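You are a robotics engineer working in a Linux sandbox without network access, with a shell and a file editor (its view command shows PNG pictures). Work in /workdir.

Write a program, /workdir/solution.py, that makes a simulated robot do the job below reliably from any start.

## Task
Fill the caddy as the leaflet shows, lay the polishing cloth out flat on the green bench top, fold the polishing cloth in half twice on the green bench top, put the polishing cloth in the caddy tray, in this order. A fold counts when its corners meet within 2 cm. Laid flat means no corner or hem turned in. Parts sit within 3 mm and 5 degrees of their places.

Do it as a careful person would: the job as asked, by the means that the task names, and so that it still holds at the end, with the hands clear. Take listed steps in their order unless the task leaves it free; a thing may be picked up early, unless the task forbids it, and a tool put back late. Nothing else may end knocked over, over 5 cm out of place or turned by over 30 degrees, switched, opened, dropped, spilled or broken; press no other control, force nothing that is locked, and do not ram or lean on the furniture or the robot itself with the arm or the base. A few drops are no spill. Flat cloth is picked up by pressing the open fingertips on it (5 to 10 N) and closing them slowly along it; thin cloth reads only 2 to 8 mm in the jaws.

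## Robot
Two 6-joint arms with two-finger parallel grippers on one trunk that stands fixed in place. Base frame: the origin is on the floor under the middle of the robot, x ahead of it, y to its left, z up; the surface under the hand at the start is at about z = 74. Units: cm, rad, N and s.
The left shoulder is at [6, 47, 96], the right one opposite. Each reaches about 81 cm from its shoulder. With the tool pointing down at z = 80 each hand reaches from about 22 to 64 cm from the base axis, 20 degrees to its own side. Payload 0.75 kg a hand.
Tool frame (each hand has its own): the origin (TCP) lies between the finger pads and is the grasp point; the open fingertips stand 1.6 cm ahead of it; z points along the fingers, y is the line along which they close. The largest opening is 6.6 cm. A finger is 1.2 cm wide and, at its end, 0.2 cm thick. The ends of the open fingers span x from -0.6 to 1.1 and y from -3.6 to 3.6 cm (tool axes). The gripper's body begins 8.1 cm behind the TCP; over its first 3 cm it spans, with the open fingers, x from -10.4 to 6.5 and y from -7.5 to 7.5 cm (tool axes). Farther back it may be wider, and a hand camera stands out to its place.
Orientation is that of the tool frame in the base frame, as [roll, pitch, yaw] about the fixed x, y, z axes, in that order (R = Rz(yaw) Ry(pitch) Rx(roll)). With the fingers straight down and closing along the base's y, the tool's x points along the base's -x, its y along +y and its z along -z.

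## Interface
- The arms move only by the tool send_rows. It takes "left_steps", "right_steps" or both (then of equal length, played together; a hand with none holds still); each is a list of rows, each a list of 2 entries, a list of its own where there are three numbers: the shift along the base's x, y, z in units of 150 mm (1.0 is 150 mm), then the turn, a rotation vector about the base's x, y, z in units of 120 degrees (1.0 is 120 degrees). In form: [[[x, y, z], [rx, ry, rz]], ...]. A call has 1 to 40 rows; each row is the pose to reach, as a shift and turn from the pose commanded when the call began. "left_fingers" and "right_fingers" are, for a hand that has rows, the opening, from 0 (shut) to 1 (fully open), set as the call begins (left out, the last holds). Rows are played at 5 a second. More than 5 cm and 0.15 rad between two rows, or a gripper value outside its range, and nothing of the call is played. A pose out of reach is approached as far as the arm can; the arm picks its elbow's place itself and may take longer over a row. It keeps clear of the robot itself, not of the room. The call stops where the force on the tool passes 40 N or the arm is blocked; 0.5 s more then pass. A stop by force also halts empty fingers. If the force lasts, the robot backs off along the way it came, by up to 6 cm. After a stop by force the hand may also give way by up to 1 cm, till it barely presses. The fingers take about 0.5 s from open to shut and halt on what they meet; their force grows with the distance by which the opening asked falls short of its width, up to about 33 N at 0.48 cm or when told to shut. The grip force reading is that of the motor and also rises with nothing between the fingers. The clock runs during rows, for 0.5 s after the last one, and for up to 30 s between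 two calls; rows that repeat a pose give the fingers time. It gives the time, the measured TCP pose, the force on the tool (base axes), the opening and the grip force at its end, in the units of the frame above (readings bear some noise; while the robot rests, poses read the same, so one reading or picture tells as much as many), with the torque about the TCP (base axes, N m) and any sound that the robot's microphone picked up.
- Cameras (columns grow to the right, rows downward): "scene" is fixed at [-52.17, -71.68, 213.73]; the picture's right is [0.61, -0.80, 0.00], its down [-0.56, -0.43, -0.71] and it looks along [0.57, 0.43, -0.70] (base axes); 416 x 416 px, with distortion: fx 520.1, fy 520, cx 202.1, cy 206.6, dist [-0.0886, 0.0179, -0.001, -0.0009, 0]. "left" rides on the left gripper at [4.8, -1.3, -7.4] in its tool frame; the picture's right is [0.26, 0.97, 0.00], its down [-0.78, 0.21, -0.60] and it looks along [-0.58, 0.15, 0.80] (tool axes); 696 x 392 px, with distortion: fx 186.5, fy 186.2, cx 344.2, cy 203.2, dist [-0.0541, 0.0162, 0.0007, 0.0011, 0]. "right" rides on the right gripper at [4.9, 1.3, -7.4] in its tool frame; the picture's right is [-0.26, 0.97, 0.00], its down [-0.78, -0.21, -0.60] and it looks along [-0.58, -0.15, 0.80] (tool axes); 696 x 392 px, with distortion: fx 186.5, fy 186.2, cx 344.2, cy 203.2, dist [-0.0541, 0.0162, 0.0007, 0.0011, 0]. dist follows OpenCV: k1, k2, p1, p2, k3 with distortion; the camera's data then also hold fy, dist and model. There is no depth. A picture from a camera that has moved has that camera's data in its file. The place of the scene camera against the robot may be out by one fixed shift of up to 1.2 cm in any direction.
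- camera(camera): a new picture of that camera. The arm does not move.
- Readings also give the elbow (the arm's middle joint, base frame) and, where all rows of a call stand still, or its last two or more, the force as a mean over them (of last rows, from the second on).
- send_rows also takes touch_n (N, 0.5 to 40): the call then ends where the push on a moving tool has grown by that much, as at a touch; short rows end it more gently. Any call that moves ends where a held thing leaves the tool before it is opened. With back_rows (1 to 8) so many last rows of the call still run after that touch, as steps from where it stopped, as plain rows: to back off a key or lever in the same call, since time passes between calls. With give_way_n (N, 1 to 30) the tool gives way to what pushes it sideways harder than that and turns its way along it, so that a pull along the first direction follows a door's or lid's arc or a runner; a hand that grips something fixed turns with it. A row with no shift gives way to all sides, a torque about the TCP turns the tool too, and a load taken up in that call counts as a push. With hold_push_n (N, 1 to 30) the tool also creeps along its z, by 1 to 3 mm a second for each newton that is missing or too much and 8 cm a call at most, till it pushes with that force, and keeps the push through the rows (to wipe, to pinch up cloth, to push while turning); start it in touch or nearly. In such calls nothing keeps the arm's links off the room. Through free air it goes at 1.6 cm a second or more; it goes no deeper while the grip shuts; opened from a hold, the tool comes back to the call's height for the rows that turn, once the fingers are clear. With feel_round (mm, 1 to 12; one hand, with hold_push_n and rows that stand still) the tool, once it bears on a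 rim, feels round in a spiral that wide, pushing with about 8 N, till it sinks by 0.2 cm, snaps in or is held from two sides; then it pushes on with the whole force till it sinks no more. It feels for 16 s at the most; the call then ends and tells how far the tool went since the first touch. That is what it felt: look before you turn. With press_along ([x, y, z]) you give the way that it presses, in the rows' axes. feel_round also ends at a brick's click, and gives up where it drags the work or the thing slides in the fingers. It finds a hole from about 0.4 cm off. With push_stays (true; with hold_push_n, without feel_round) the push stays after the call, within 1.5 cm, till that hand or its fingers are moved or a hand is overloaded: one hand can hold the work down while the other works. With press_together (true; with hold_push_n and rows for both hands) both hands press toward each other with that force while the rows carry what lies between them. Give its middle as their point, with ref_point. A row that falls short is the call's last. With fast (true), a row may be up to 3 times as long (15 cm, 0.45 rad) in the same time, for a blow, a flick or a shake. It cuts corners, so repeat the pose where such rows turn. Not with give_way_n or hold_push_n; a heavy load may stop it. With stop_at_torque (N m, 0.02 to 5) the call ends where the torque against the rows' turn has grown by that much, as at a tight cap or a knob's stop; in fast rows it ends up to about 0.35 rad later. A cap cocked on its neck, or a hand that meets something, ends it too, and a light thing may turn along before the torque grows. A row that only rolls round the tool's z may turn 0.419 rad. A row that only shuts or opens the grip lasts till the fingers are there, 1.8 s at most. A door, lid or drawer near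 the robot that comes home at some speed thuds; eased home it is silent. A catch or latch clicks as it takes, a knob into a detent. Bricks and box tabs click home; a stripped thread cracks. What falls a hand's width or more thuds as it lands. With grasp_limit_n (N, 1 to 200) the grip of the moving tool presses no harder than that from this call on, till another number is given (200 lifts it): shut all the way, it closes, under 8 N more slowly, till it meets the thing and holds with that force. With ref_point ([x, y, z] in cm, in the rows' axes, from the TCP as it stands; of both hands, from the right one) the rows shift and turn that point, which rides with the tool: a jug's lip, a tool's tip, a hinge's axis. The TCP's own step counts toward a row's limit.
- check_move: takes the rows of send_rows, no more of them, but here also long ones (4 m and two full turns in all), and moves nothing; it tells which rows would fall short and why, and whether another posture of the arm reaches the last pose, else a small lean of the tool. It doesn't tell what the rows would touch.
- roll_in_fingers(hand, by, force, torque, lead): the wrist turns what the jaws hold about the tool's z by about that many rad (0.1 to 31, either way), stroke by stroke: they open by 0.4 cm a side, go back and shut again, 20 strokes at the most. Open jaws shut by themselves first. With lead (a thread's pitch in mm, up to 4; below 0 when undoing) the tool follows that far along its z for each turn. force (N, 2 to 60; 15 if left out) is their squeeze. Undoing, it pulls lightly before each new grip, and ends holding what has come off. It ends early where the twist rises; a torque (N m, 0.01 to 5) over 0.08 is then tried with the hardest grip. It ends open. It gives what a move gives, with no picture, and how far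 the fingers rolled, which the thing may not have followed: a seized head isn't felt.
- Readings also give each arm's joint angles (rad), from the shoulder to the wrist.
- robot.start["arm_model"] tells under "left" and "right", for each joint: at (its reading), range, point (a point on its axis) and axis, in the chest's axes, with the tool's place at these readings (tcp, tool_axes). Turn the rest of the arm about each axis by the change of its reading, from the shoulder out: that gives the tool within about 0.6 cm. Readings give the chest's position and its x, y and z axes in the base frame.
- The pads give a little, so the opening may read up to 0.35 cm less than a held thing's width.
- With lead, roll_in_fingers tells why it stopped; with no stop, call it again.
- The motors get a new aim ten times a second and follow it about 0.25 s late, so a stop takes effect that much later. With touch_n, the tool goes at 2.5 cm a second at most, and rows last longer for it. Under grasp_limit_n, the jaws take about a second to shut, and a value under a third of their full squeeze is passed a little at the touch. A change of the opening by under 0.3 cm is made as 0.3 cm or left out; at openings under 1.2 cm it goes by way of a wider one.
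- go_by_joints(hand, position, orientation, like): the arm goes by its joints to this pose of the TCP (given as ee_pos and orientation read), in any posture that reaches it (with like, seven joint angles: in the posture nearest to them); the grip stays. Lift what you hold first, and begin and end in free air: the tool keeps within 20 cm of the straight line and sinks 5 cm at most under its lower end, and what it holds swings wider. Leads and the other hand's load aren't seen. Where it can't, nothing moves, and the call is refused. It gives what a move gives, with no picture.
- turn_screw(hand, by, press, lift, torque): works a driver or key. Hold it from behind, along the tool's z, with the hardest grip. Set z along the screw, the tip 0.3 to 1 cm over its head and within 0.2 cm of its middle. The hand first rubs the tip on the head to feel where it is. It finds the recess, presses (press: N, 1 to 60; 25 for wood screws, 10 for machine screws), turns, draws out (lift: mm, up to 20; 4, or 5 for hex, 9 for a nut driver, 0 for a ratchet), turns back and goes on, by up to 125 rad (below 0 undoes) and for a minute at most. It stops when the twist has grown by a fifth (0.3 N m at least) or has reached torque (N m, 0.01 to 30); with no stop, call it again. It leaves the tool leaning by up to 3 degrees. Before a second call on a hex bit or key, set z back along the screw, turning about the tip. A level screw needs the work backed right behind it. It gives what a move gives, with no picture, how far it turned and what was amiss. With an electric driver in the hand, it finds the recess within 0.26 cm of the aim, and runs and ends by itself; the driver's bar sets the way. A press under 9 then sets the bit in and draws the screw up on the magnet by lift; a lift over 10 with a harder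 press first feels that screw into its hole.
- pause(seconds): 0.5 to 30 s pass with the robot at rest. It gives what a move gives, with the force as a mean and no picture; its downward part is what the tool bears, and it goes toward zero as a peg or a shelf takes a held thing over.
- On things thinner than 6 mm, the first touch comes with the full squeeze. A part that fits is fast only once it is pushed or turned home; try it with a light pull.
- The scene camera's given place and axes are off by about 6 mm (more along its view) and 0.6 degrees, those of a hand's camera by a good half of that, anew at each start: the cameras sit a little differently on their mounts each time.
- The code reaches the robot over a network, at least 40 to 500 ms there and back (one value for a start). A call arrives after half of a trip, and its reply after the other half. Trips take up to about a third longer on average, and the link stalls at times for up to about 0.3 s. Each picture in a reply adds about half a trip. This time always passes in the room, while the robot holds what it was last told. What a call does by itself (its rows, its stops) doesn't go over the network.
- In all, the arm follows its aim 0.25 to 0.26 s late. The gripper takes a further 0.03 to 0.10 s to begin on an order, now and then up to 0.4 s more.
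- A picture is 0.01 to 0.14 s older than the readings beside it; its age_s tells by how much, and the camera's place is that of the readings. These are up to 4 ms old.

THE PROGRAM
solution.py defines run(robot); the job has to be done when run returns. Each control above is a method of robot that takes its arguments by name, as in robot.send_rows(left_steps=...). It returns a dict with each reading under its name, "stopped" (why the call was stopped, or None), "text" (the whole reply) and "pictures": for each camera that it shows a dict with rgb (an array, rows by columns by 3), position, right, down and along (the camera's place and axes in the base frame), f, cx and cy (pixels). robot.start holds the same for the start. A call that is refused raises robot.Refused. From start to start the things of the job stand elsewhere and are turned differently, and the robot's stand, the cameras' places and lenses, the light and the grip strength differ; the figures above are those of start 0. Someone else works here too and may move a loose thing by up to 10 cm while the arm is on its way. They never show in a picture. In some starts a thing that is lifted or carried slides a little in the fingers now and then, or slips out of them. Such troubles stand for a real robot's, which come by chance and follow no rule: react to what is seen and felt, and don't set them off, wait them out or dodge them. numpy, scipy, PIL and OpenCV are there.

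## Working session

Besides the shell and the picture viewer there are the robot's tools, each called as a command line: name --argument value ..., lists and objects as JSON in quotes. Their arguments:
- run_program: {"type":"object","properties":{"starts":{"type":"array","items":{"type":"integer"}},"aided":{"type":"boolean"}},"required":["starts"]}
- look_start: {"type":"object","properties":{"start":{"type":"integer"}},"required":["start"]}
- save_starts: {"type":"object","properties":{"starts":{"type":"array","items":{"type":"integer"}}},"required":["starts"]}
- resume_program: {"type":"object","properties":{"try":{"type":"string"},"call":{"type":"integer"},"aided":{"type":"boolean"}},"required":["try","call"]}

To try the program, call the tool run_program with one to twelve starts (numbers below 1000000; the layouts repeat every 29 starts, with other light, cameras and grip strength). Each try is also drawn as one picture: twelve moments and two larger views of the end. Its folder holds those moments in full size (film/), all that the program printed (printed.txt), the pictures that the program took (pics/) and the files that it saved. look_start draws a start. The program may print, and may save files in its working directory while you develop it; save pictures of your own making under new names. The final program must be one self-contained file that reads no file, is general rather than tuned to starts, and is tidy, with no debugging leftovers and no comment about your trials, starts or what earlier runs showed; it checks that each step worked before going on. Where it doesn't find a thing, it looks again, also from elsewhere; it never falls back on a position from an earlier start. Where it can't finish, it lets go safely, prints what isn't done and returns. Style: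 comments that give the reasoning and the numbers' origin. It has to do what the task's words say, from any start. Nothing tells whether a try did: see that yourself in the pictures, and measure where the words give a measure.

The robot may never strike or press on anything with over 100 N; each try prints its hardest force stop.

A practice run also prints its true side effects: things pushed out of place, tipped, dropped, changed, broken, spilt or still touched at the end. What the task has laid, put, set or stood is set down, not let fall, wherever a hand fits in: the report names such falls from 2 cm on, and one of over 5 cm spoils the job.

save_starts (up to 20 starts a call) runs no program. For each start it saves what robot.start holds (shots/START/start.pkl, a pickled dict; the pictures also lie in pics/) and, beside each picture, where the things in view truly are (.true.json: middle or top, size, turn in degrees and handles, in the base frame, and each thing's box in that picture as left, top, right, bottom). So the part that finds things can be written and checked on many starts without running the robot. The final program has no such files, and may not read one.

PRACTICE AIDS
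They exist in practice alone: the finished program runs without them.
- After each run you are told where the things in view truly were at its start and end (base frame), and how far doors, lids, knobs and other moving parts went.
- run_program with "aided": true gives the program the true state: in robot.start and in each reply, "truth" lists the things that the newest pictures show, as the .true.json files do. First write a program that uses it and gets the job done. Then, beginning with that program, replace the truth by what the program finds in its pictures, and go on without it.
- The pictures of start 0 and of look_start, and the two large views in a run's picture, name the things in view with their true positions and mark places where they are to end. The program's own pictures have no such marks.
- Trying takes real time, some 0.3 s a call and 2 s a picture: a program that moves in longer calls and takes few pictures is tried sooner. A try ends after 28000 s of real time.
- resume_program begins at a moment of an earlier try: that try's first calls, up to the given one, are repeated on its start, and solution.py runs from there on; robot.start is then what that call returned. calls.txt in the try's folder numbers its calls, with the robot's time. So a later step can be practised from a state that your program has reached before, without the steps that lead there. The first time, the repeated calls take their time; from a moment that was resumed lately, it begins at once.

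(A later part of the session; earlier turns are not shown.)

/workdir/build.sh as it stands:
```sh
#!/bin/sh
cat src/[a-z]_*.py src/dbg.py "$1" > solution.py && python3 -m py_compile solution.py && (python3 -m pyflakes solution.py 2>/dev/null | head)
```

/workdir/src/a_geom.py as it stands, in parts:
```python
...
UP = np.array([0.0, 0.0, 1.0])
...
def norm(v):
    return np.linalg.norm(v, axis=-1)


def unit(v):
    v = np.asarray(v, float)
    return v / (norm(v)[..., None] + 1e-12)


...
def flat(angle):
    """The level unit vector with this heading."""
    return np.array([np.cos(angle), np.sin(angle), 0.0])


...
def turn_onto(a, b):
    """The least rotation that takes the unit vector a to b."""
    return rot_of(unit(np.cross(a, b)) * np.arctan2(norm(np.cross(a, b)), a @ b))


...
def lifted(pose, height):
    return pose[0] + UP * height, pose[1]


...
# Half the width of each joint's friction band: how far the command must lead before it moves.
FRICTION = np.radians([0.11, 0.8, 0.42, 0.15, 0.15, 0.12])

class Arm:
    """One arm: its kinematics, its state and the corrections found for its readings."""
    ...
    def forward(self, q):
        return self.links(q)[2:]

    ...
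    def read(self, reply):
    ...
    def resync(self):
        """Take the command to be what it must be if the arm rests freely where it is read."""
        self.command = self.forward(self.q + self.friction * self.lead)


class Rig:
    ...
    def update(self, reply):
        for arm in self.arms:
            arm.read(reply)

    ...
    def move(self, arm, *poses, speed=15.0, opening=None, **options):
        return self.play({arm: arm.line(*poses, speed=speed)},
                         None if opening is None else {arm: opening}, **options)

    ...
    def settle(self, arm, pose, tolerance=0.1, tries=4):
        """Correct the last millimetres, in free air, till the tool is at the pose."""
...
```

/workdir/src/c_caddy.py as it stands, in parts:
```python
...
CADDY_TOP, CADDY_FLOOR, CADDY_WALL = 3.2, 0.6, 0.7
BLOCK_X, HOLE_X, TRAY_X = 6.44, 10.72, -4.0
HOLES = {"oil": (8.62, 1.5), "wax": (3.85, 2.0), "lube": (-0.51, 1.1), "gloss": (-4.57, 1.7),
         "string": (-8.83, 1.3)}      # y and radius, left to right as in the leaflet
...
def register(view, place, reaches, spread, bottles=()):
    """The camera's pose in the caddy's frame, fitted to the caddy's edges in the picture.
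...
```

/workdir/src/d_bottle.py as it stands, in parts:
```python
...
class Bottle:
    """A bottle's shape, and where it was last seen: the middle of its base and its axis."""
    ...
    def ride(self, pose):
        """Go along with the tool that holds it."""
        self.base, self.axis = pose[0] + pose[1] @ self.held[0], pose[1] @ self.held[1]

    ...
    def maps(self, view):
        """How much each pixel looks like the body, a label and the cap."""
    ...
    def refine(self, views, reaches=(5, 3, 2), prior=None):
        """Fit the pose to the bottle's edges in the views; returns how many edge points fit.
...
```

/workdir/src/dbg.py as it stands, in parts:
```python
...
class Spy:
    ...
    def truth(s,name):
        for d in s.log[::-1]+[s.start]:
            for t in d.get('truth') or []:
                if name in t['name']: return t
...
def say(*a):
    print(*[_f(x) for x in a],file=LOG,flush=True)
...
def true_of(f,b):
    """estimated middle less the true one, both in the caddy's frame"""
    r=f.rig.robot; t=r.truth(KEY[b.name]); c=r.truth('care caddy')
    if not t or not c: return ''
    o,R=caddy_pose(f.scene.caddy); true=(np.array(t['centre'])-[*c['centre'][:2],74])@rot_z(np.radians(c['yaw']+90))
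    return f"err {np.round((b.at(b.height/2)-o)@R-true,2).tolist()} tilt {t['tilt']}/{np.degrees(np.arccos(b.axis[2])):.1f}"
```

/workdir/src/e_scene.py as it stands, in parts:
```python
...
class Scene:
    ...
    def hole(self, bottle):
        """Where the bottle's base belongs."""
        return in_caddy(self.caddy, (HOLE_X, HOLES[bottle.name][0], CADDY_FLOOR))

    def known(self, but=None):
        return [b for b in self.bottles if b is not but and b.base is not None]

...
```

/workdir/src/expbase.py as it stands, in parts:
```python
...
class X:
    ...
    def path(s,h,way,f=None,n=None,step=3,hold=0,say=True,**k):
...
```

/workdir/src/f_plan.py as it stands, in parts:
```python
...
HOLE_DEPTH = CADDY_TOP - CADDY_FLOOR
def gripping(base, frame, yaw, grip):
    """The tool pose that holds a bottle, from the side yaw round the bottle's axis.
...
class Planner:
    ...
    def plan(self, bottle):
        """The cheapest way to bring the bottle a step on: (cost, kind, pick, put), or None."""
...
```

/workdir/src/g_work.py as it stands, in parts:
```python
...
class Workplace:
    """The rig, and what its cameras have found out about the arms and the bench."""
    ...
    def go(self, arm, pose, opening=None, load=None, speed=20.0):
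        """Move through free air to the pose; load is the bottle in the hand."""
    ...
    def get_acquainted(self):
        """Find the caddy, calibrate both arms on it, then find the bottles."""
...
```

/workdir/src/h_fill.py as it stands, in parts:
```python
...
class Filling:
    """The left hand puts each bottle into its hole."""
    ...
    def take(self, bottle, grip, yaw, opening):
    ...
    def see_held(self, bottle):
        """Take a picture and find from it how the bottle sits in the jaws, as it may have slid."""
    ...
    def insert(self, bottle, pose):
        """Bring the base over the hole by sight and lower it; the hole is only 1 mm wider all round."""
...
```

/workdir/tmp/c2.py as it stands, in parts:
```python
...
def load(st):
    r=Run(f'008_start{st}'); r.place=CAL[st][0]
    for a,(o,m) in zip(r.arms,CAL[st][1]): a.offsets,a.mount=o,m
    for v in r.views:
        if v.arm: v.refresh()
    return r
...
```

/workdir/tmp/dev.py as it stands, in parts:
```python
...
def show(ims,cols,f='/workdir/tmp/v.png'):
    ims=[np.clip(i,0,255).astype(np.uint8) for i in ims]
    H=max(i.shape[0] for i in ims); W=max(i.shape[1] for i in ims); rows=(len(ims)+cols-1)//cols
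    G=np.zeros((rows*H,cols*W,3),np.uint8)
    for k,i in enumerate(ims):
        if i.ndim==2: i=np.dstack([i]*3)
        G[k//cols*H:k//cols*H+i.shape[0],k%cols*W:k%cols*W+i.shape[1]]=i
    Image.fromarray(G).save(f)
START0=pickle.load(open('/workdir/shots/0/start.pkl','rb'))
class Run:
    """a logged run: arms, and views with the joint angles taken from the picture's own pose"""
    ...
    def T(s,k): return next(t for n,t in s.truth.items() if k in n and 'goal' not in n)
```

View /workdir/tmp/v.png

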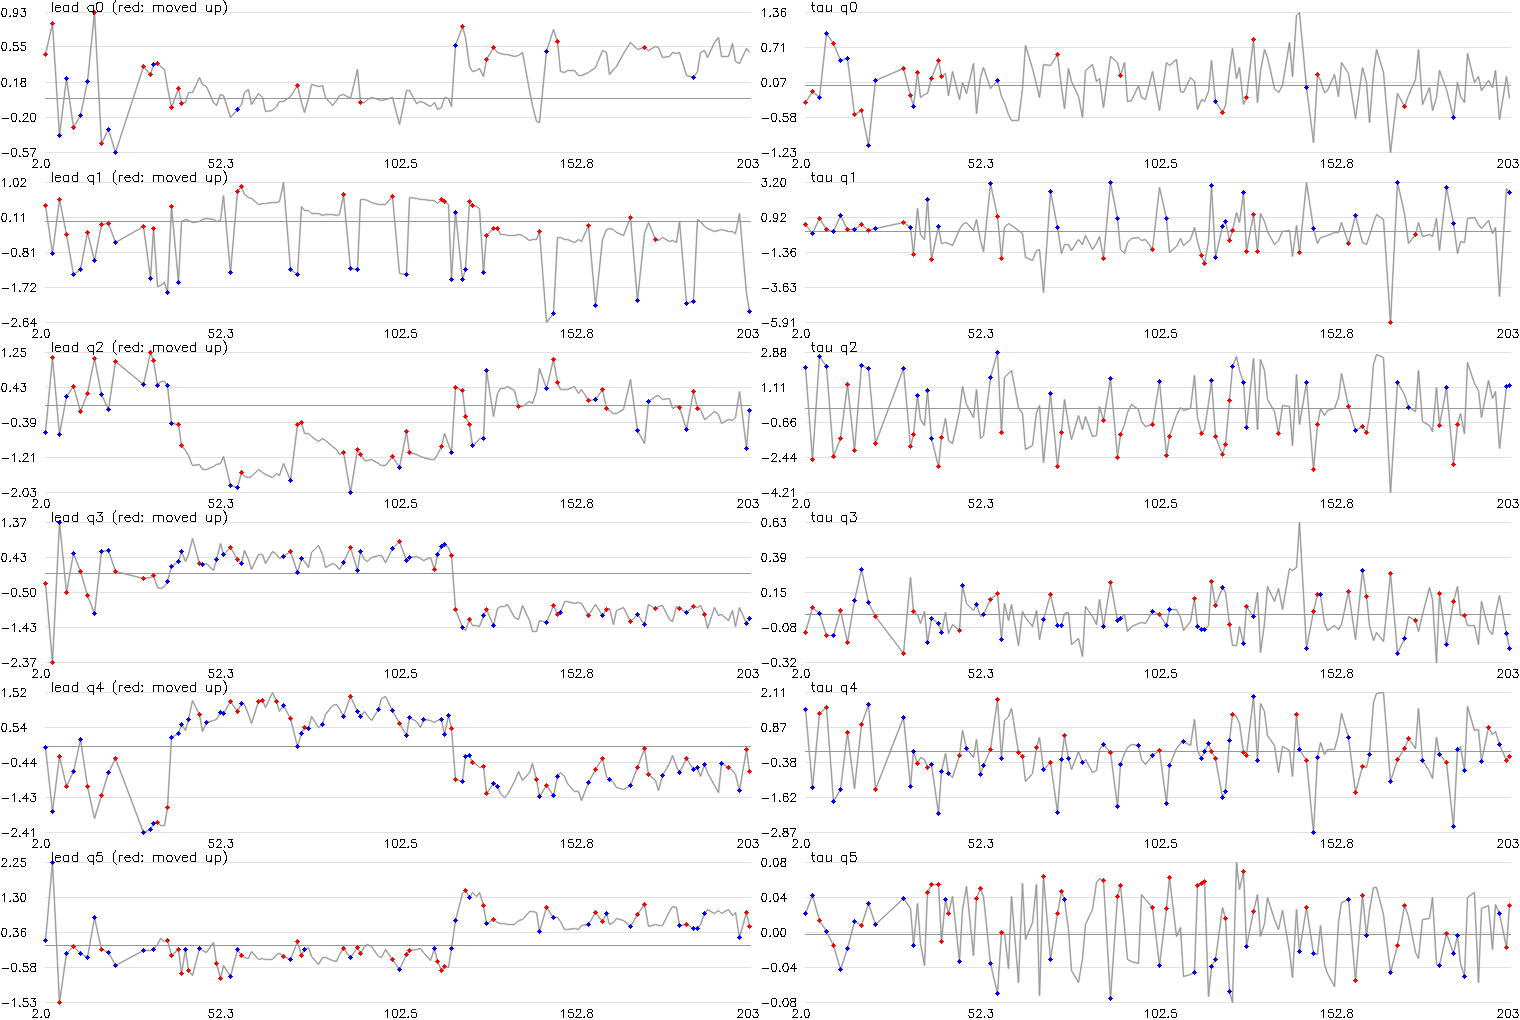

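```bash
cd /workdir
sed -i 's/FRICTION = np.radians(\[0.11, 0.8, 0.42/FRICTION = np.radians([0.11, 0.9, 0.43/' src/a_geom.py
cat > tmp/e8.py <<'E'
def main(robot):
    w=Workplace(robot); w.calibrate_=w.calibrate
    w.calibrate=lambda arm,c: w.calibrate_(arm,c) if arm is w.left else None
    w.get_acquainted(); F=Filling(w); arm=w.left; rig=w.rig; S=w.scene
    k={29:0,24:3}.get(round(robot.truth('care caddy')['centre'][1]), 1 if robot.truth('cleaner')['tilt']>5 else 2)
    b=S.bottles[k]; S.bottles[0].seated=True; _,kind,pick,put=F.planner.plan(b); say(b.name,kind)
    F.take(b,*pick[1:]); held0=b.held
    pose=gripping(S.hole(b),np.eye(3),np.radians(-45),pick[1])
    w.go(arm,lifted(pose,HOLE_DEPTH+3),load=b); rig.settle(arm,lifted(pose,HOLE_DEPTH+2.5),.2,2)
    def mouth_now():
        view=F.see_held(b); free=b.held; b.held=held0; b.ride(arm.pose); b0,a0=b.base,b.axis; ray=unit(b0-view.pose[0])
        b.refine([view],(5,3,2),lambda base,axis: np.r_[60*(base-b0)@a0,400*(axis-a0)])
        p,R=arm.pose; b.held=(R.T@(b.base-p),R.T@b.axis); say('  firm',b.held[0]-held0[0],b.held[1]-held0[1],true_of(F,b))
        (p,axes),_,count=register(view,S.caddy,(6,4,2.5),(.3,.01),S.known()); R=view.pose[1]@axes.T
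        m=view.pose[0]-R@p+R@[HOLE_X,HOLES[b.name][0],CADDY_TOP]; say('  mouth',count,m-S.hole(b)-UP*HOLE_DEPTH); return m
    def at(base,axis=UP):
        R=turn_onto(pose[1]@b.held[1],axis)@pose[1]; return base-R@b.held[0],R
    def where(tag,m):
        b.ride(arm.pose); say('   ',tag,b.base-m,b.axis[:2],arm.force.round(0)); return m[2]-b.base[2]
    res=[]
    for meth,off in [(m,o) for m in 'TFS' for o in ([(0,0),(.3,0),(0,.3),(-.3,0),(0,-.3)] if m!='S' else [(0,0)]*3)]:
        m=mouth_now(); a=m+[*off,0]; t0=robot.t; say(meth,off)
        u=-flat(np.radians(-45)); ax=unit(UP+u*.15) if meth=='T' else UP; d=-u*.25*(meth=='T')
        rig.move(arm,at(a+d+UP*1.4,ax),speed=5,hold=1); rig.move(arm,at(a+d+UP*.6,ax),speed=3,hold=1); where('near',m)
        if meth=='S': rig.move(arm,at(a-UP*1.2),speed=2,hold=2,free=False)
        if meth=='T':
            rig.move(arm,at(a+d-UP*.35,ax),speed=2,hold=1,free=False); where('dip',m)
            rig.move(arm,at(a+u*.25-UP*.5,ax),speed=1,hold=1,free=False); where('side',m)
            rig.move(arm,at(a+u*.2-UP*.6,unit(UP+u*.07)),at(a+u*.1-UP*.8,UP),at(a-UP*1.3,UP),speed=1,hold=2,free=False)
        if meth=='F':
            r=robot.send_rows(left_steps=[[[0,0,0],[0,0,0]]]*5,hold_push_n=6,feel_round=7,press_along=[0,0,-1]); rig.update(r); say('   ',r['stopped'],[l for l in r['text'].split('\n') if ':' not in l[:22]])
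            arm.lead[1]=1; arm.resync(); arm.goal=arm.pose
        dep=where('end',m); res.append(f'{meth}{dep:.1f}'); say('  t',robot.t-t0)
        if dep>.5: rig.move(arm,lifted(arm.pose,dep+.3),speed=4)
        rig.move(arm,at(m+UP*3),speed=5,hold=1); rig.move(arm,at(m+UP*2.2),speed=4,hold=2)
    print(b.name,res)
E
./build.sh tmp/e8.py
```

```text
(no output)
```

run_program --starts '[59,64,58,62]' --aided true

```text
start 59: the program ran to its end; ended at 294 s after 128 calls; force stops 0; side effects: care string is still touched; care string does not stay where it was left; picture: runs/010_start59/film.png
truly, at the start (base frame, cm): lemon oil bottle middle [51.5, 51.6, 79.9], turned 171.0 degrees; paste wax jar middle [28.1, 44.5, 78.2], turned -110.0 degrees; nut lubricant stick middle [45.3, 51.8, 79.2], turned 58.0 degrees; lacquer gloss bottle middle [35.6, 45.7, 80.7], turned -36.0 degrees; string cleaner bottle middle [61.0, 50.3, 78.5], turned 148.0 degrees; polishing cloth middle [52.0, -25.7, 76.0], its own corners [[46.1, -22.5, 74.1], [44.2, -31.6, 74.6], [60.4, -23.8, 74.1], [50.5, -14.5, 74.4]], 24% lying open; green bench top top [64.8, 8.5, 74.0], turned 90.0 degrees; caddy tray top [40.3, 29.0, 74.6], turned -90.0 degrees; brown work board middle [43.7, 47.4, 74.6], turned -88.0 degrees; care caddy middle [44.3, 29.0, 75.6], turned -90.0 degrees; caddy leaflet middle [78.8, 31.7, 87.3], turned -89.0 degrees
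truly, at the end (base frame, cm): lemon oil bottle middle [51.5, 51.6, 79.9], turned 171.0 degrees; paste wax jar middle [28.1, 44.5, 78.2], turned -110.0 degrees; nut lubricant stick middle [45.3, 51.8, 79.2], turned 58.0 degrees; lacquer gloss bottle middle [35.6, 45.7, 80.7], turned -36.0 degrees; string cleaner bottle middle [54.4, 20.5, 83.4], turned 56.0 degrees; polishing cloth middle [52.0, -25.7, 76.0], its own corners [[46.1, -22.5, 74.1], [44.2, -31.6, 74.6], [60.4, -23.8, 74.1], [50.5, -14.5, 74.4]], 24% lying open; caddy tray top [39.1, 29.6, 74.6], turned -92.0 degrees; care caddy middle [43.1, 29.5, 75.6], turned -92.0 degrees; folded red t-shirt middle [46.2, -54.4, 76.9], turned -89.0 degrees; caddy leaflet middle [78.8, 31.7, 87.3], turned -89.0 degrees; folded red t-shirt middle [47.9, -53.9, 74.9], turned -91.0 degrees; brown work board middle [43.7, 47.4, 74.6], turned -88.0 degrees
string ['T1.1', 'T-0.0', 'T1.1', 'T1.2', 'T1.2', 'F2.6', 'F-0.2', 'F-0.1', 'F-0.2', 'F-0.1', 'S-0.1', 'S-0.1', 'S-0.1']

start 64: the program ran to its end; ended at 346 s after 128 calls; force stops 0; side effects: care lube is still touched; picture: runs/010_start64/film.png
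truly, at the start (base frame, cm): lemon oil bottle middle [37.5, 34.1, 79.9], turned 27.0 degrees; paste wax jar middle [53.5, 33.6, 78.2], turned 101.0 degrees; nut lubricant stick middle [62.3, 32.7, 78.0], turned -40.0 degrees; lacquer gloss bottle middle [58.7, 39.6, 80.7], turned -139.0 degrees; string cleaner bottle middle [40.9, 41.7, 79.7], turned 80.0 degrees; polishing cloth middle [45.3, -33.8, 76.0], its own corners [[38.0, -29.2, 74.1], [38.0, -39.3, 74.3], [54.6, -35.7, 74.1], [45.6, -21.9, 74.5]], 23% lying open; green bench top top [64.8, -1.5, 74.0], turned 90.0 degrees; caddy tray top [40.3, 19.0, 74.6], turned -90.0 degrees; brown work board middle [45.3, 38.5, 74.6], turned -90.0 degrees; care caddy middle [44.3, 19.0, 75.6], turned -90.0 degrees; caddy leaflet middle [79.2, 21.2, 87.3], turned -88.0 degrees
truly, at the end (base frame, cm): lemon oil bottle middle [37.5, 34.1, 79.9], turned 27.0 degrees; paste wax jar middle [53.5, 33.6, 78.2], turned 101.0 degrees; nut lubricant stick middle [54.7, 18.5, 83.0], turned -113.0 degrees; lacquer gloss bottle middle [58.7, 39.6, 80.7], turned -139.0 degrees; string cleaner bottle middle [40.9, 41.7, 79.7], turned 80.0 degrees; polishing cloth middle [45.3, -33.8, 76.0], its own corners [[38.0, -29.2, 74.1], [38.0, -39.3, 74.3], [54.6, -35.7, 74.1], [45.6, -21.9, 74.5]], 23% lying open; green bench top top [64.8, -1.5, 74.0], turned 90.0 degrees; caddy tray top [38.7, 19.3, 74.6], turned -89.0 degrees; care caddy middle [42.7, 19.4, 75.6], turned -89.0 degrees; caddy leaflet middle [79.2, 21.2, 87.3], turned -88.0 degrees; brown work board middle [45.3, 38.5, 74.6], turned -90.0 degrees; folded red t-shirt middle [46.2, -64.4, 76.9], turned -89.0 degrees; folded red t-shirt middle [47.9, -63.9, 74.9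], turned -91.0 degrees
lube ['T1.1', 'T1.4', 'T1.1', 'T1.1', 'T1.2', 'F2.7', 'F-0.3', 'F-0.3', 'F-0.0', 'F-0.0', 'S-0.3', 'S-0.0', 'S-0.3']

start 58: the program ran to its end; ended at 330 s after 128 calls; force stops 0; side effects: care gloss is still touched; care gloss does not stay where it was left; picture: runs/010_start58/film.png
truly, at the start (base frame, cm): lemon oil bottle middle [49.4, 45.1, 78.7], turned -179.0 degrees; paste wax jar middle [52.0, 36.8, 78.2], turned -92.0 degrees; nut lubricant stick middle [57.6, 35.3, 79.2], turned -158.0 degrees; lacquer gloss bottle middle [59.7, 42.1, 80.7], turned -89.0 degrees; string cleaner bottle middle [32.9, 48.2, 75.2], turned 2.0 degrees; polishing cloth middle [46.2, -36.1, 75.9], its own corners [[39.7, -31.5, 74.1], [37.3, -40.2, 75.9], [53.5, -36.1, 74.1], [47.8, -24.8, 74.1]], 24% lying open; green bench top top [64.8, -1.5, 74.0], turned 90.0 degrees; caddy tray top [40.3, 19.0, 74.6], turned -90.0 degrees; care caddy middle [44.3, 19.0, 75.6], turned -90.0 degrees; brown work board middle [45.3, 38.5, 74.6], turned -90.0 degrees
truly, at the end (base frame, cm): lemon oil bottle middle [49.4, 45.1, 78.7], turned -179.0 degrees; paste wax jar middle [52.0, 36.8, 78.2], turned -92.0 degrees; nut lubricant stick middle [57.6, 35.3, 79.2], turned -158.0 degrees; lacquer gloss bottle middle [53.4, 15.4, 85.2], turned -129.0 degrees; string cleaner bottle middle [32.9, 48.2, 75.2], turned 2.0 degrees; polishing cloth middle [46.2, -36.1, 75.9], its own corners [[39.7, -31.5, 74.1], [37.3, -40.2, 75.9], [53.5, -36.1, 74.1], [47.8, -24.8, 74.1]], 24% lying open; green bench top top [64.8, -1.5, 74.0], turned 90.0 degrees; caddy tray top [39.8, 19.3, 74.6], turned -90.0 degrees; care caddy middle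 [43.8, 19.3, 75.6], turned -90.0 degrees; caddy leaflet middle [79.3, 19.2, 87.3], turned -97.0 degrees; folded red t-shirt middle [46.2, -64.4, 76.9], turned -89.0 degrees; brown work board middle [45.3, 38.5, 74.6], turned -90.0 degrees; folded red t-shirt middle [47.9, -63.9, 74.9], turned -91.0 degrees
gloss ['T1.2', 'T1.4', 'T1.1', 'T1.1', 'T1.2', 'F2.6', 'F0.0', 'F2.7', 'F0.1', 'F0.1', 'S0.4', 'S0.2', 'S0.2']

start 62: the program ran to its end; ended at 294 s after 136 calls; force stops 0; side effects: care wax is still touched; picture: runs/010_start62/film.png
truly, at the start (base frame, cm): lemon oil bottle middle [41.9, 48.0, 79.9], turned 49.0 degrees; paste wax jar middle [29.7, 43.8, 78.2], turned -108.0 degrees; nut lubricant stick middle [31.9, 38.3, 77.2], turned 3.0 degrees; lacquer gloss bottle middle [52.9, 46.1, 80.7], turned 122.0 degrees; string cleaner bottle middle [55.8, 39.6, 79.7], turned 176.0 degrees; polishing cloth middle [42.6, -28.1, 75.9], its own corners [[35.7, -21.2, 74.1], [33.5, -29.8, 75.4], [43.4, -25.6, 79.2], [47.2, -18.1, 74.1]], 21% lying open; green bench top top [64.8, 3.5, 74.0], turned 90.0 degrees; caddy tray top [40.3, 24.0, 74.6], turned -90.0 degrees; care caddy middle [44.3, 24.0, 75.6], turned -90.0 degrees; brown work board middle [45.2, 43.5, 74.6], turned -89.0 degrees
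truly, at the end (base frame, cm): lemon oil bottle middle [41.9, 48.0, 79.9], turned 49.0 degrees; paste wax jar middle [54.4, 29.0, 82.7], turned 102.0 degrees; nut lubricant stick middle [31.7, 39.0, 77.2], turned 1.0 degrees; lacquer gloss bottle middle [52.9, 46.1, 80.7], turned 122.0 degrees; string cleaner bottle middle [55.8, 39.6, 79.7], turned 176.0 degrees; polishing cloth middle [42.6, -28.1, 75.9], its own corners [[35.7, -21.2, 74.1], [33.5, -29.8, 75.4], [43.4, -25.6, 79.2], [47.2, -18.1, 74.1]], 21% lying open; green bench top top [64.8, 3.5, 74.0], turned 90.0 degrees; caddy tray top [40.2, 24.5, 74.6], turned -88.0 degrees; care caddy middle [44.2, 24.7, 75.6], turned -88.0 degrees; brown work board middle [45.2, 43.5, 74.6], turned -89.0 degrees; folded red t-shirt middle [46.2, -59.4, 76.9], turned -89.0 degrees; caddy leaflet middle [79.2, 17.1, 87.3], turned -107.0 degrees; folded red t-shirt middle [47.9, -58.9, 74.9], turned -91.0 degrees
wax ['T1.3', 'T1.2', 'T1.3', 'T1.0', 'T0.2', 'F2.6', 'F2.6', 'F2.7', 'F2.6', 'F2.6', 'S1.3', 'S1.3', 'S1.2']
```

```bash
cd /workdir; sed -n '1,22p' runs/010_start59/log.txt; echo ...; sed -n '46,66p' runs/010_start59/log.txt | cut -c1-330;  for s in 58 62 64; do grep -E "firm|mouth" runs/010_start$s/log.txt | head -4; done; grep -A8 "^T (0, -0.3" runs/010_start62/log.txt
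```

```text
string hole
 hover 25 0.49 [-0.11, 0.02, 0.0] err [-0.04, 0.03, 0.06] tilt 0/0.1
 shut 2.24 33.2 [0.09, -0.07, 0.03]
 held 36 0.4 [-2.74, 0.04, 0.46] [0.33, 0.01, -0.05] err [0.95, -0.92, 0.16] tilt 0/18.8
  firm [-0.06, 0.1, 0.01] [-0.0, 0.0, 0.0] err [0.1, -0.05, -0.0] tilt 0/0.3
  mouth 76 [-0.03, 0.07, 0.04]
T [0, 0]
    near [0.12, -0.15, 0.55] [-0.11, 0.1] [2.0, 0.0, 2.0]
    dip [0.24, -0.15, -0.27] [-0.11, 0.11] [1.0, -0.0, 6.0]
    side [0.02, 0.07, -0.23] [-0.11, 0.11] [11.0, -6.0, -4.0]
    end [0.15, -0.04, -1.15] [-0.0, 0.0] [-7.0, 4.0, 1.0]
  t 9.2
 held 45 0.46 [-1.41, 0.04, 0.33] [0.18, 0.0, -0.04] err [0.56, -0.37, 0.12] tilt 0/9.9
  firm [-0.07, 0.1, 0.02] [0.0, 0.0, -0.0] err [0.09, 0.05, 0.08] tilt 0/0.4
  mouth 75 [-0.05, 0.1, 0.04]
T [0.3, 0]
    near [0.23, -0.03, 0.27] [-0.09, 0.1] [-1.0, 1.0, 2.0]
    dip [0.74, -0.13, -0.0] [-0.12, 0.11] [0.0, -0.0, 5.0]
    side [0.29, 0.07, -0.08] [-0.12, 0.11] [10.0, -5.0, -4.0]
    end [1.17, -0.34, 0.01] [-0.03, 0.01] [-8.0, 5.0, 9.0]
  t 9.3
 held 53 0.43 [-1.35, 0.04, 0.3] [0.17, -0.0, -0.04] err [0.49, -0.37, 0.09] tilt 0/9.8
...
    side [-0.02, -0.13, -0.14] [-0.11, 0.11] [9.0, -4.0, -3.0]
    end [0.25, -0.11, -1.17] [-0.0, -0.0] [-6.0, 4.0, 2.0]
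  t 9.2
 held 80 0.48 [-1.28, 0.08, 2.79] [0.01, -0.0, -0.0] err [1.45, -1.28, -2.24] tilt 0/0.2
  firm [-0.05, 0.09, 0.02] [0.0, 0.0, -0.0] err [-0.04, 0.1, 0.02] tilt 0/0.5
  mouth 73 [-0.2, 0.14, 0.04]
F [0, 0]
    near [0.08, 0.01, 0.74] [0.0, 0.0] [2.0, -1.0, 3.0]
    None ["left joints allow a turn about the tool's z of: [2.618, -3.316]", 'the left tool went since the first touch: [-0.81, 0.31, -0.01]']
    end [-0.44, 0.24, -2.58] [-0.03, 0.01] [14.0, -4.0, 8.0]
  t 22.5
 held 87 0.43 [-1.2, 0.04, 0.3] [0.14, 0.0, -0.04] err [-1.07, -0.32, 0.06] tilt 1/8.3
  firm [-0.05, 0.09, 0.01] [-0.0, 0.0, 0.0] err [-1.51, 0.06, 0.03] tilt 1/0.2
  mouth 14 [-0.27, 0.03, -0.23]
F [0.3, 0]
    near [0.1, 0.1, 0.51] [0.0, -0.0] [2.0, -0.0, 2.0]
    None ["left joints allow a turn about the tool's z of: [2.618, -3.491]", 'the left tool went since the first touch: [0.25, 1.34, -0.01]']
    end [0.57, 1.31, 0.25] [-0.01, 0.01] [-10.0, 2.0, 8.0]
  t 20.3
 held 93 0.4 [-0.62, 0.03, 0.69] [0.0, 0.0, -0.0] err [-0.98, -0.46, -0.44] tilt 1/0.3
  firm [-0.03, 0.09, 0.01] [-0.0, 0.0, 0.0] err [-1.58, 0.09, 0.03] tilt 1/0.5
  firm [-0.02, -0.07, 0.0] [0.0, -0.0, -0.0] err [-0.0, -0.12, 0.08] tilt 0/0.1
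  mouth 88 [-0.07, -0.0, 0.07]
  firm [-0.05, -0.06, 0.01] [0.0, -0.0, -0.0] err [-0.02, -0.14, 0.08] tilt 0/0.2
  mouth 87 [-0.12, 0.01, 0.08]
  firm [-0.1, 0.11, 0.05] [0.0, -0.0, -0.0] err [0.05, 0.03, -0.03] tilt 0/0.0
  mouth 76 [-0.06, 0.08, 0.06]
  firm [-0.1, 0.1, 0.05] [0.0, 0.0, -0.0] err [-0.02, 0.1, 0.04] tilt 0/0.2
  mouth 77 [-0.16, 0.18, 0.07]
  firm [-0.07, 0.08, 0.03] [-0.0, 0.0, 0.0] err [0.15, 0.01, -0.01] tilt 0/0.3
  mouth 108 [-0.02, 0.07, 0.09]
  firm [-0.07, 0.07, 0.03] [-0.0, 0.0, 0.0] err [0.12, -0.06, 0.0] tilt 0/0.2
  mouth 109 [-0.01, 0.03, 0.11]
```

```bash
cd /workdir; python3 - <<'E'
import sys; sys.path.insert(0,'tmp')
from dev import *
ims=[]
for d,n,k in (('010_start59',36,'string'),('009_start64',39,'string'),('010_start64',None,'lube'),('010_start58',None,'gloss'),('010_start62',None,'wax')):
    r=Run(d,from_pic=False); v=next(v for v in r.views if (v.n==n if n else v.arm and 1<v.width<4.5 and v.n>30))
    m=Bottle(k,None).maps(v); c=np.s_[40:300,270:430]
    ims+= [cv2.resize(x,None,fx=1.8,fy=1.8) for x in (np.sqrt(v.rgb[c]/255)*255,m[c][...,:3]*(120+135*m[c][...,3:]))]
show(ims[0::2]+ims[1::2],5)
E
```

```text
(no output)
```

View /workdir/tmp/v.png

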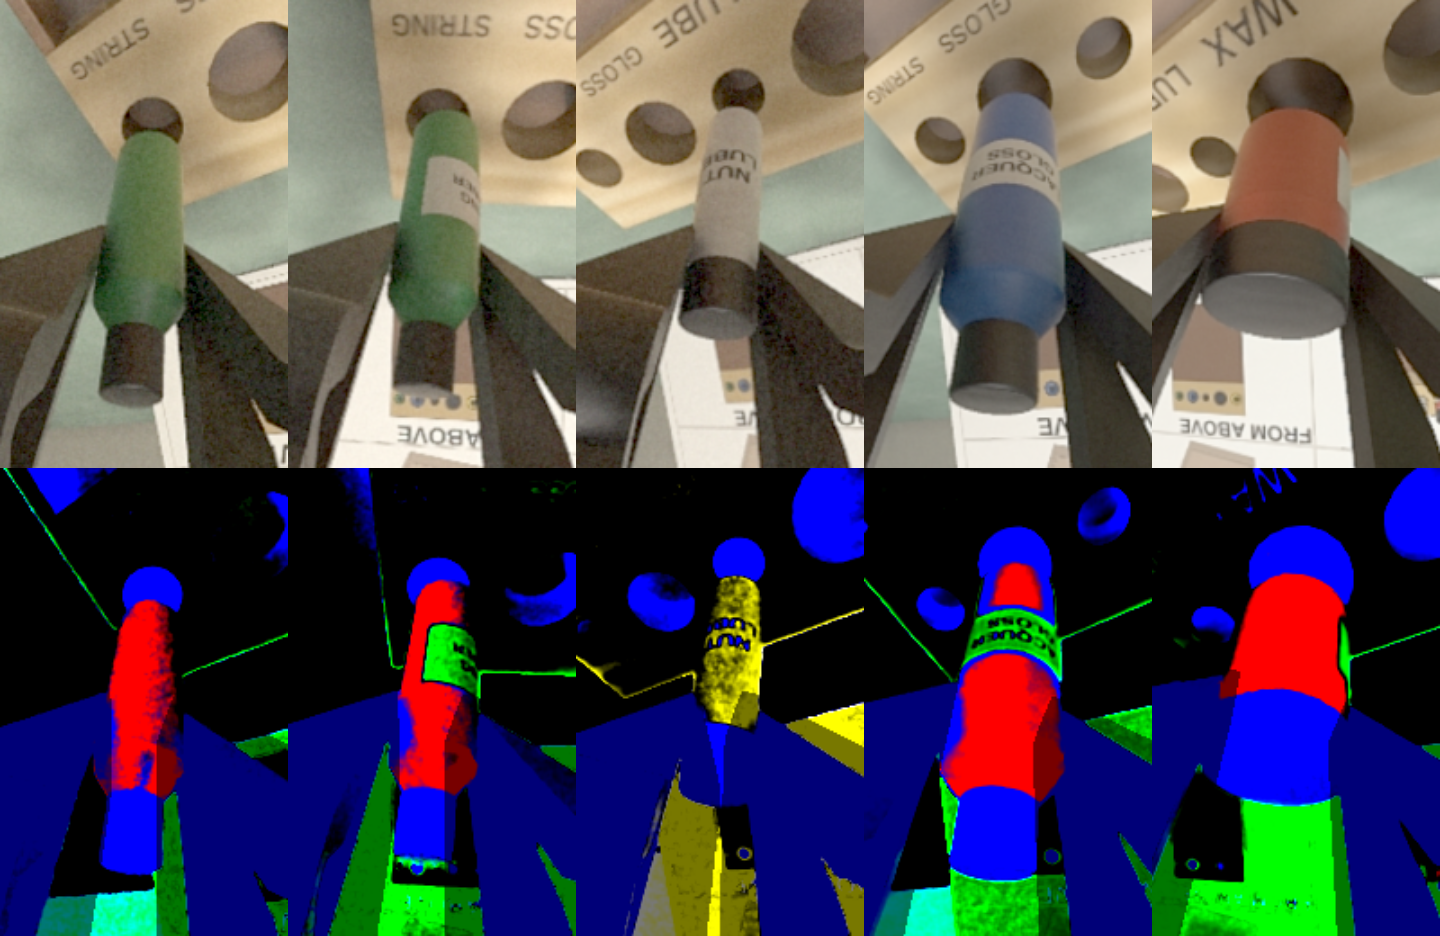

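```bash
cd /workdir && cat > tmp/s1.py <<'E'
import sys; sys.path.insert(0,'tmp')
from dev import *
KEY=dict(oil='oil',wax='wax',lube='lubricant',gloss='gloss',string='cleaner')
for d in sys.argv[1:]:
    L=pickle.load(open(f'runs/{d}/log.pkl','rb')); A=Arm('left',START0); prev={}; o=[]
    for e in L:
        if e.get('stopped'): o.append(f"{e['n']} STOP {e['stopped']}")
        if e['call']!='send_rows': continue
        A.read(e); p,R=A.forward(A.q); cur={}
        for t in e.get('truth') or []:
            k=next((k for k in KEY if KEY[k] in t['name']),None)
            if not k: continue
            c=R.T@(np.array(t['centre'])-p)
            if norm(c)<6 and A.grip>5 and A.width>1:
                cur[k]=c
                if k in prev and norm(c-prev[k])>.55: o.append(f"{e['n']} {k} shift {c-prev[k]}")
        prev=cur
    print(d,o)
E
python3 tmp/s1.py 009_start58 009_start59 009_start62 009_start64 010_start58 010_start59 010_start62 010_start64 | cut -c1-700; grep -B4 "something was moved" runs/009_start5[89]/log.txt | cut -c1-170
```

```text
009_start58 ['37 string shift [-0.52  0.57  0.32]', '96 gloss shift [ 0.01 -0.32 -0.63]', '124 lube shift [ 0.03 -0.3  -0.53]', '141 gloss shift [ 0.25 -0.1   0.65]', '144 gloss shift [-0.69  0.33 -0.75]', '192 lube shift [-0.61  0.23  0.26]', '235 gloss shift [-0.82  0.3  -0.87]', '282 gloss shift [-0.39 -0.06 -0.4 ]', '327 gloss shift [-0.43  0.11 -0.69]', '376 gloss shift [-0.36  0.08 -0.8 ]']
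009_start59 []
009_start62 ['335 lube shift [-0.19 -0.93  0.53]', '346 gloss shift [-1.11  0.16 -1.64]', '361 wax shift [-0.52  0.12 -0.21]', '401 wax shift [-0.57  0.1  -0.23]', '435 wax shift [ 0.55 -0.14  0.11]', '445 wax shift [-0.53  0.14 -0.13]', '484 wax shift [ 0.54 -0.04  0.12]', '488 wax shift [-0.54  0.1  -0.16]', '524 wax shift [ 0.57 -0.15  0.17]', '528 wax shift [-0.59  0.18 -0.25]', '565 wax shift [ 0.6  -0.16  0.2 ]', '569 wax shift [-0.57  0.14 -0.14]', '606 wax shift [ 0.55 -0.14  0.2 ]', '616 wax shift [-0.6   0.06 -0.23]', '655 wax shift [-0.65  0.14 -0.09]']
009_start64 ['266 gloss shift [-0.24  0.21 -0.67]', '278 gloss shift [-0.36 -0.13 -0.7 ]', '279 gloss shift [-0.68 -0.14 -1.48]']
010_start58 []
010_start59 []
010_start62 ['34 wax shift [0.46 0.28 0.32]', '84 STOP stopped in row 5 (left hand): it sank and bears again, or is held from two sides; the commanded pose is now the measured one', '91 STOP stopped in row 5 (left hand): it sank and bears again, or is held from two sides; the commanded pose is now the measured one', '105 STOP stopped in row 5 (left hand): it sank and bears again, or is held from two sides; the commanded pose is now the measured one', '112 STOP stopped in row 5 (left hand): it sank and bears again, or is held from two sides; the commanded pose is now the measured one']
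010_start64 []
runs/009_start58/log.txt- held 193 0.15 [0.12, -0.07, -0.18] [-0.01, 0.0, 0.03] err [0.04, 0.02, -0.07] tilt 2/0.8
runs/009_start58/log.txt- set [-0.17, 0.08, 0.0]
runs/009_start58/log.txt-PLAN ['lube', 'hole', 0.16, 0.24, [6.8, 0.44, 0.0]] 382.4
runs/009_start58/log.txt- hover 200 0.11 [-0.01, 0.16, -0.02] err [-0.02, 0.12, -0.02] tilt 0/0.0
runs/009_start58/log.txt:TROUBLE something was moved
--
runs/009_start58/log.txt- set [0.02, -0.38, 0.41]
runs/009_start58/log.txt- sits gloss [0.49, 3.2] [-0.1, 0.06, 0.06] [0.01, 0.0, 1.0]
runs/009_start58/log.txt-PLAN ['wax', 'hole', 0.14, 0.12, [4.8, 0.44, 0.0]] 947.1
runs/009_start58/log.txt- hover 464 -0.42 [-0.4, -1.7, 0.0] err [8.61, -1.91, 0.09] tilt 0/0.0
runs/009_start58/log.txt:TROUBLE something was moved
--
runs/009_start59/log.txt-  lower 2.9 [0.16, -0.11, -2.56] [2.1, 0.2, 3.4]
runs/009_start59/log.txt-PLAN ['gloss', 'hole', 0.16, 0.13, [7.8, 0.44, 0.0]] 172.7
runs/009_start59/log.txt- hover 125 0.55 [0.03, 0.05, 0.01] err [-0.0, 0.02, 0.03] tilt 0/0.1
runs/009_start59/log.txt-  moved? string -0.5 0.69
runs/009_start59/log.txt:TROUBLE something was moved
```

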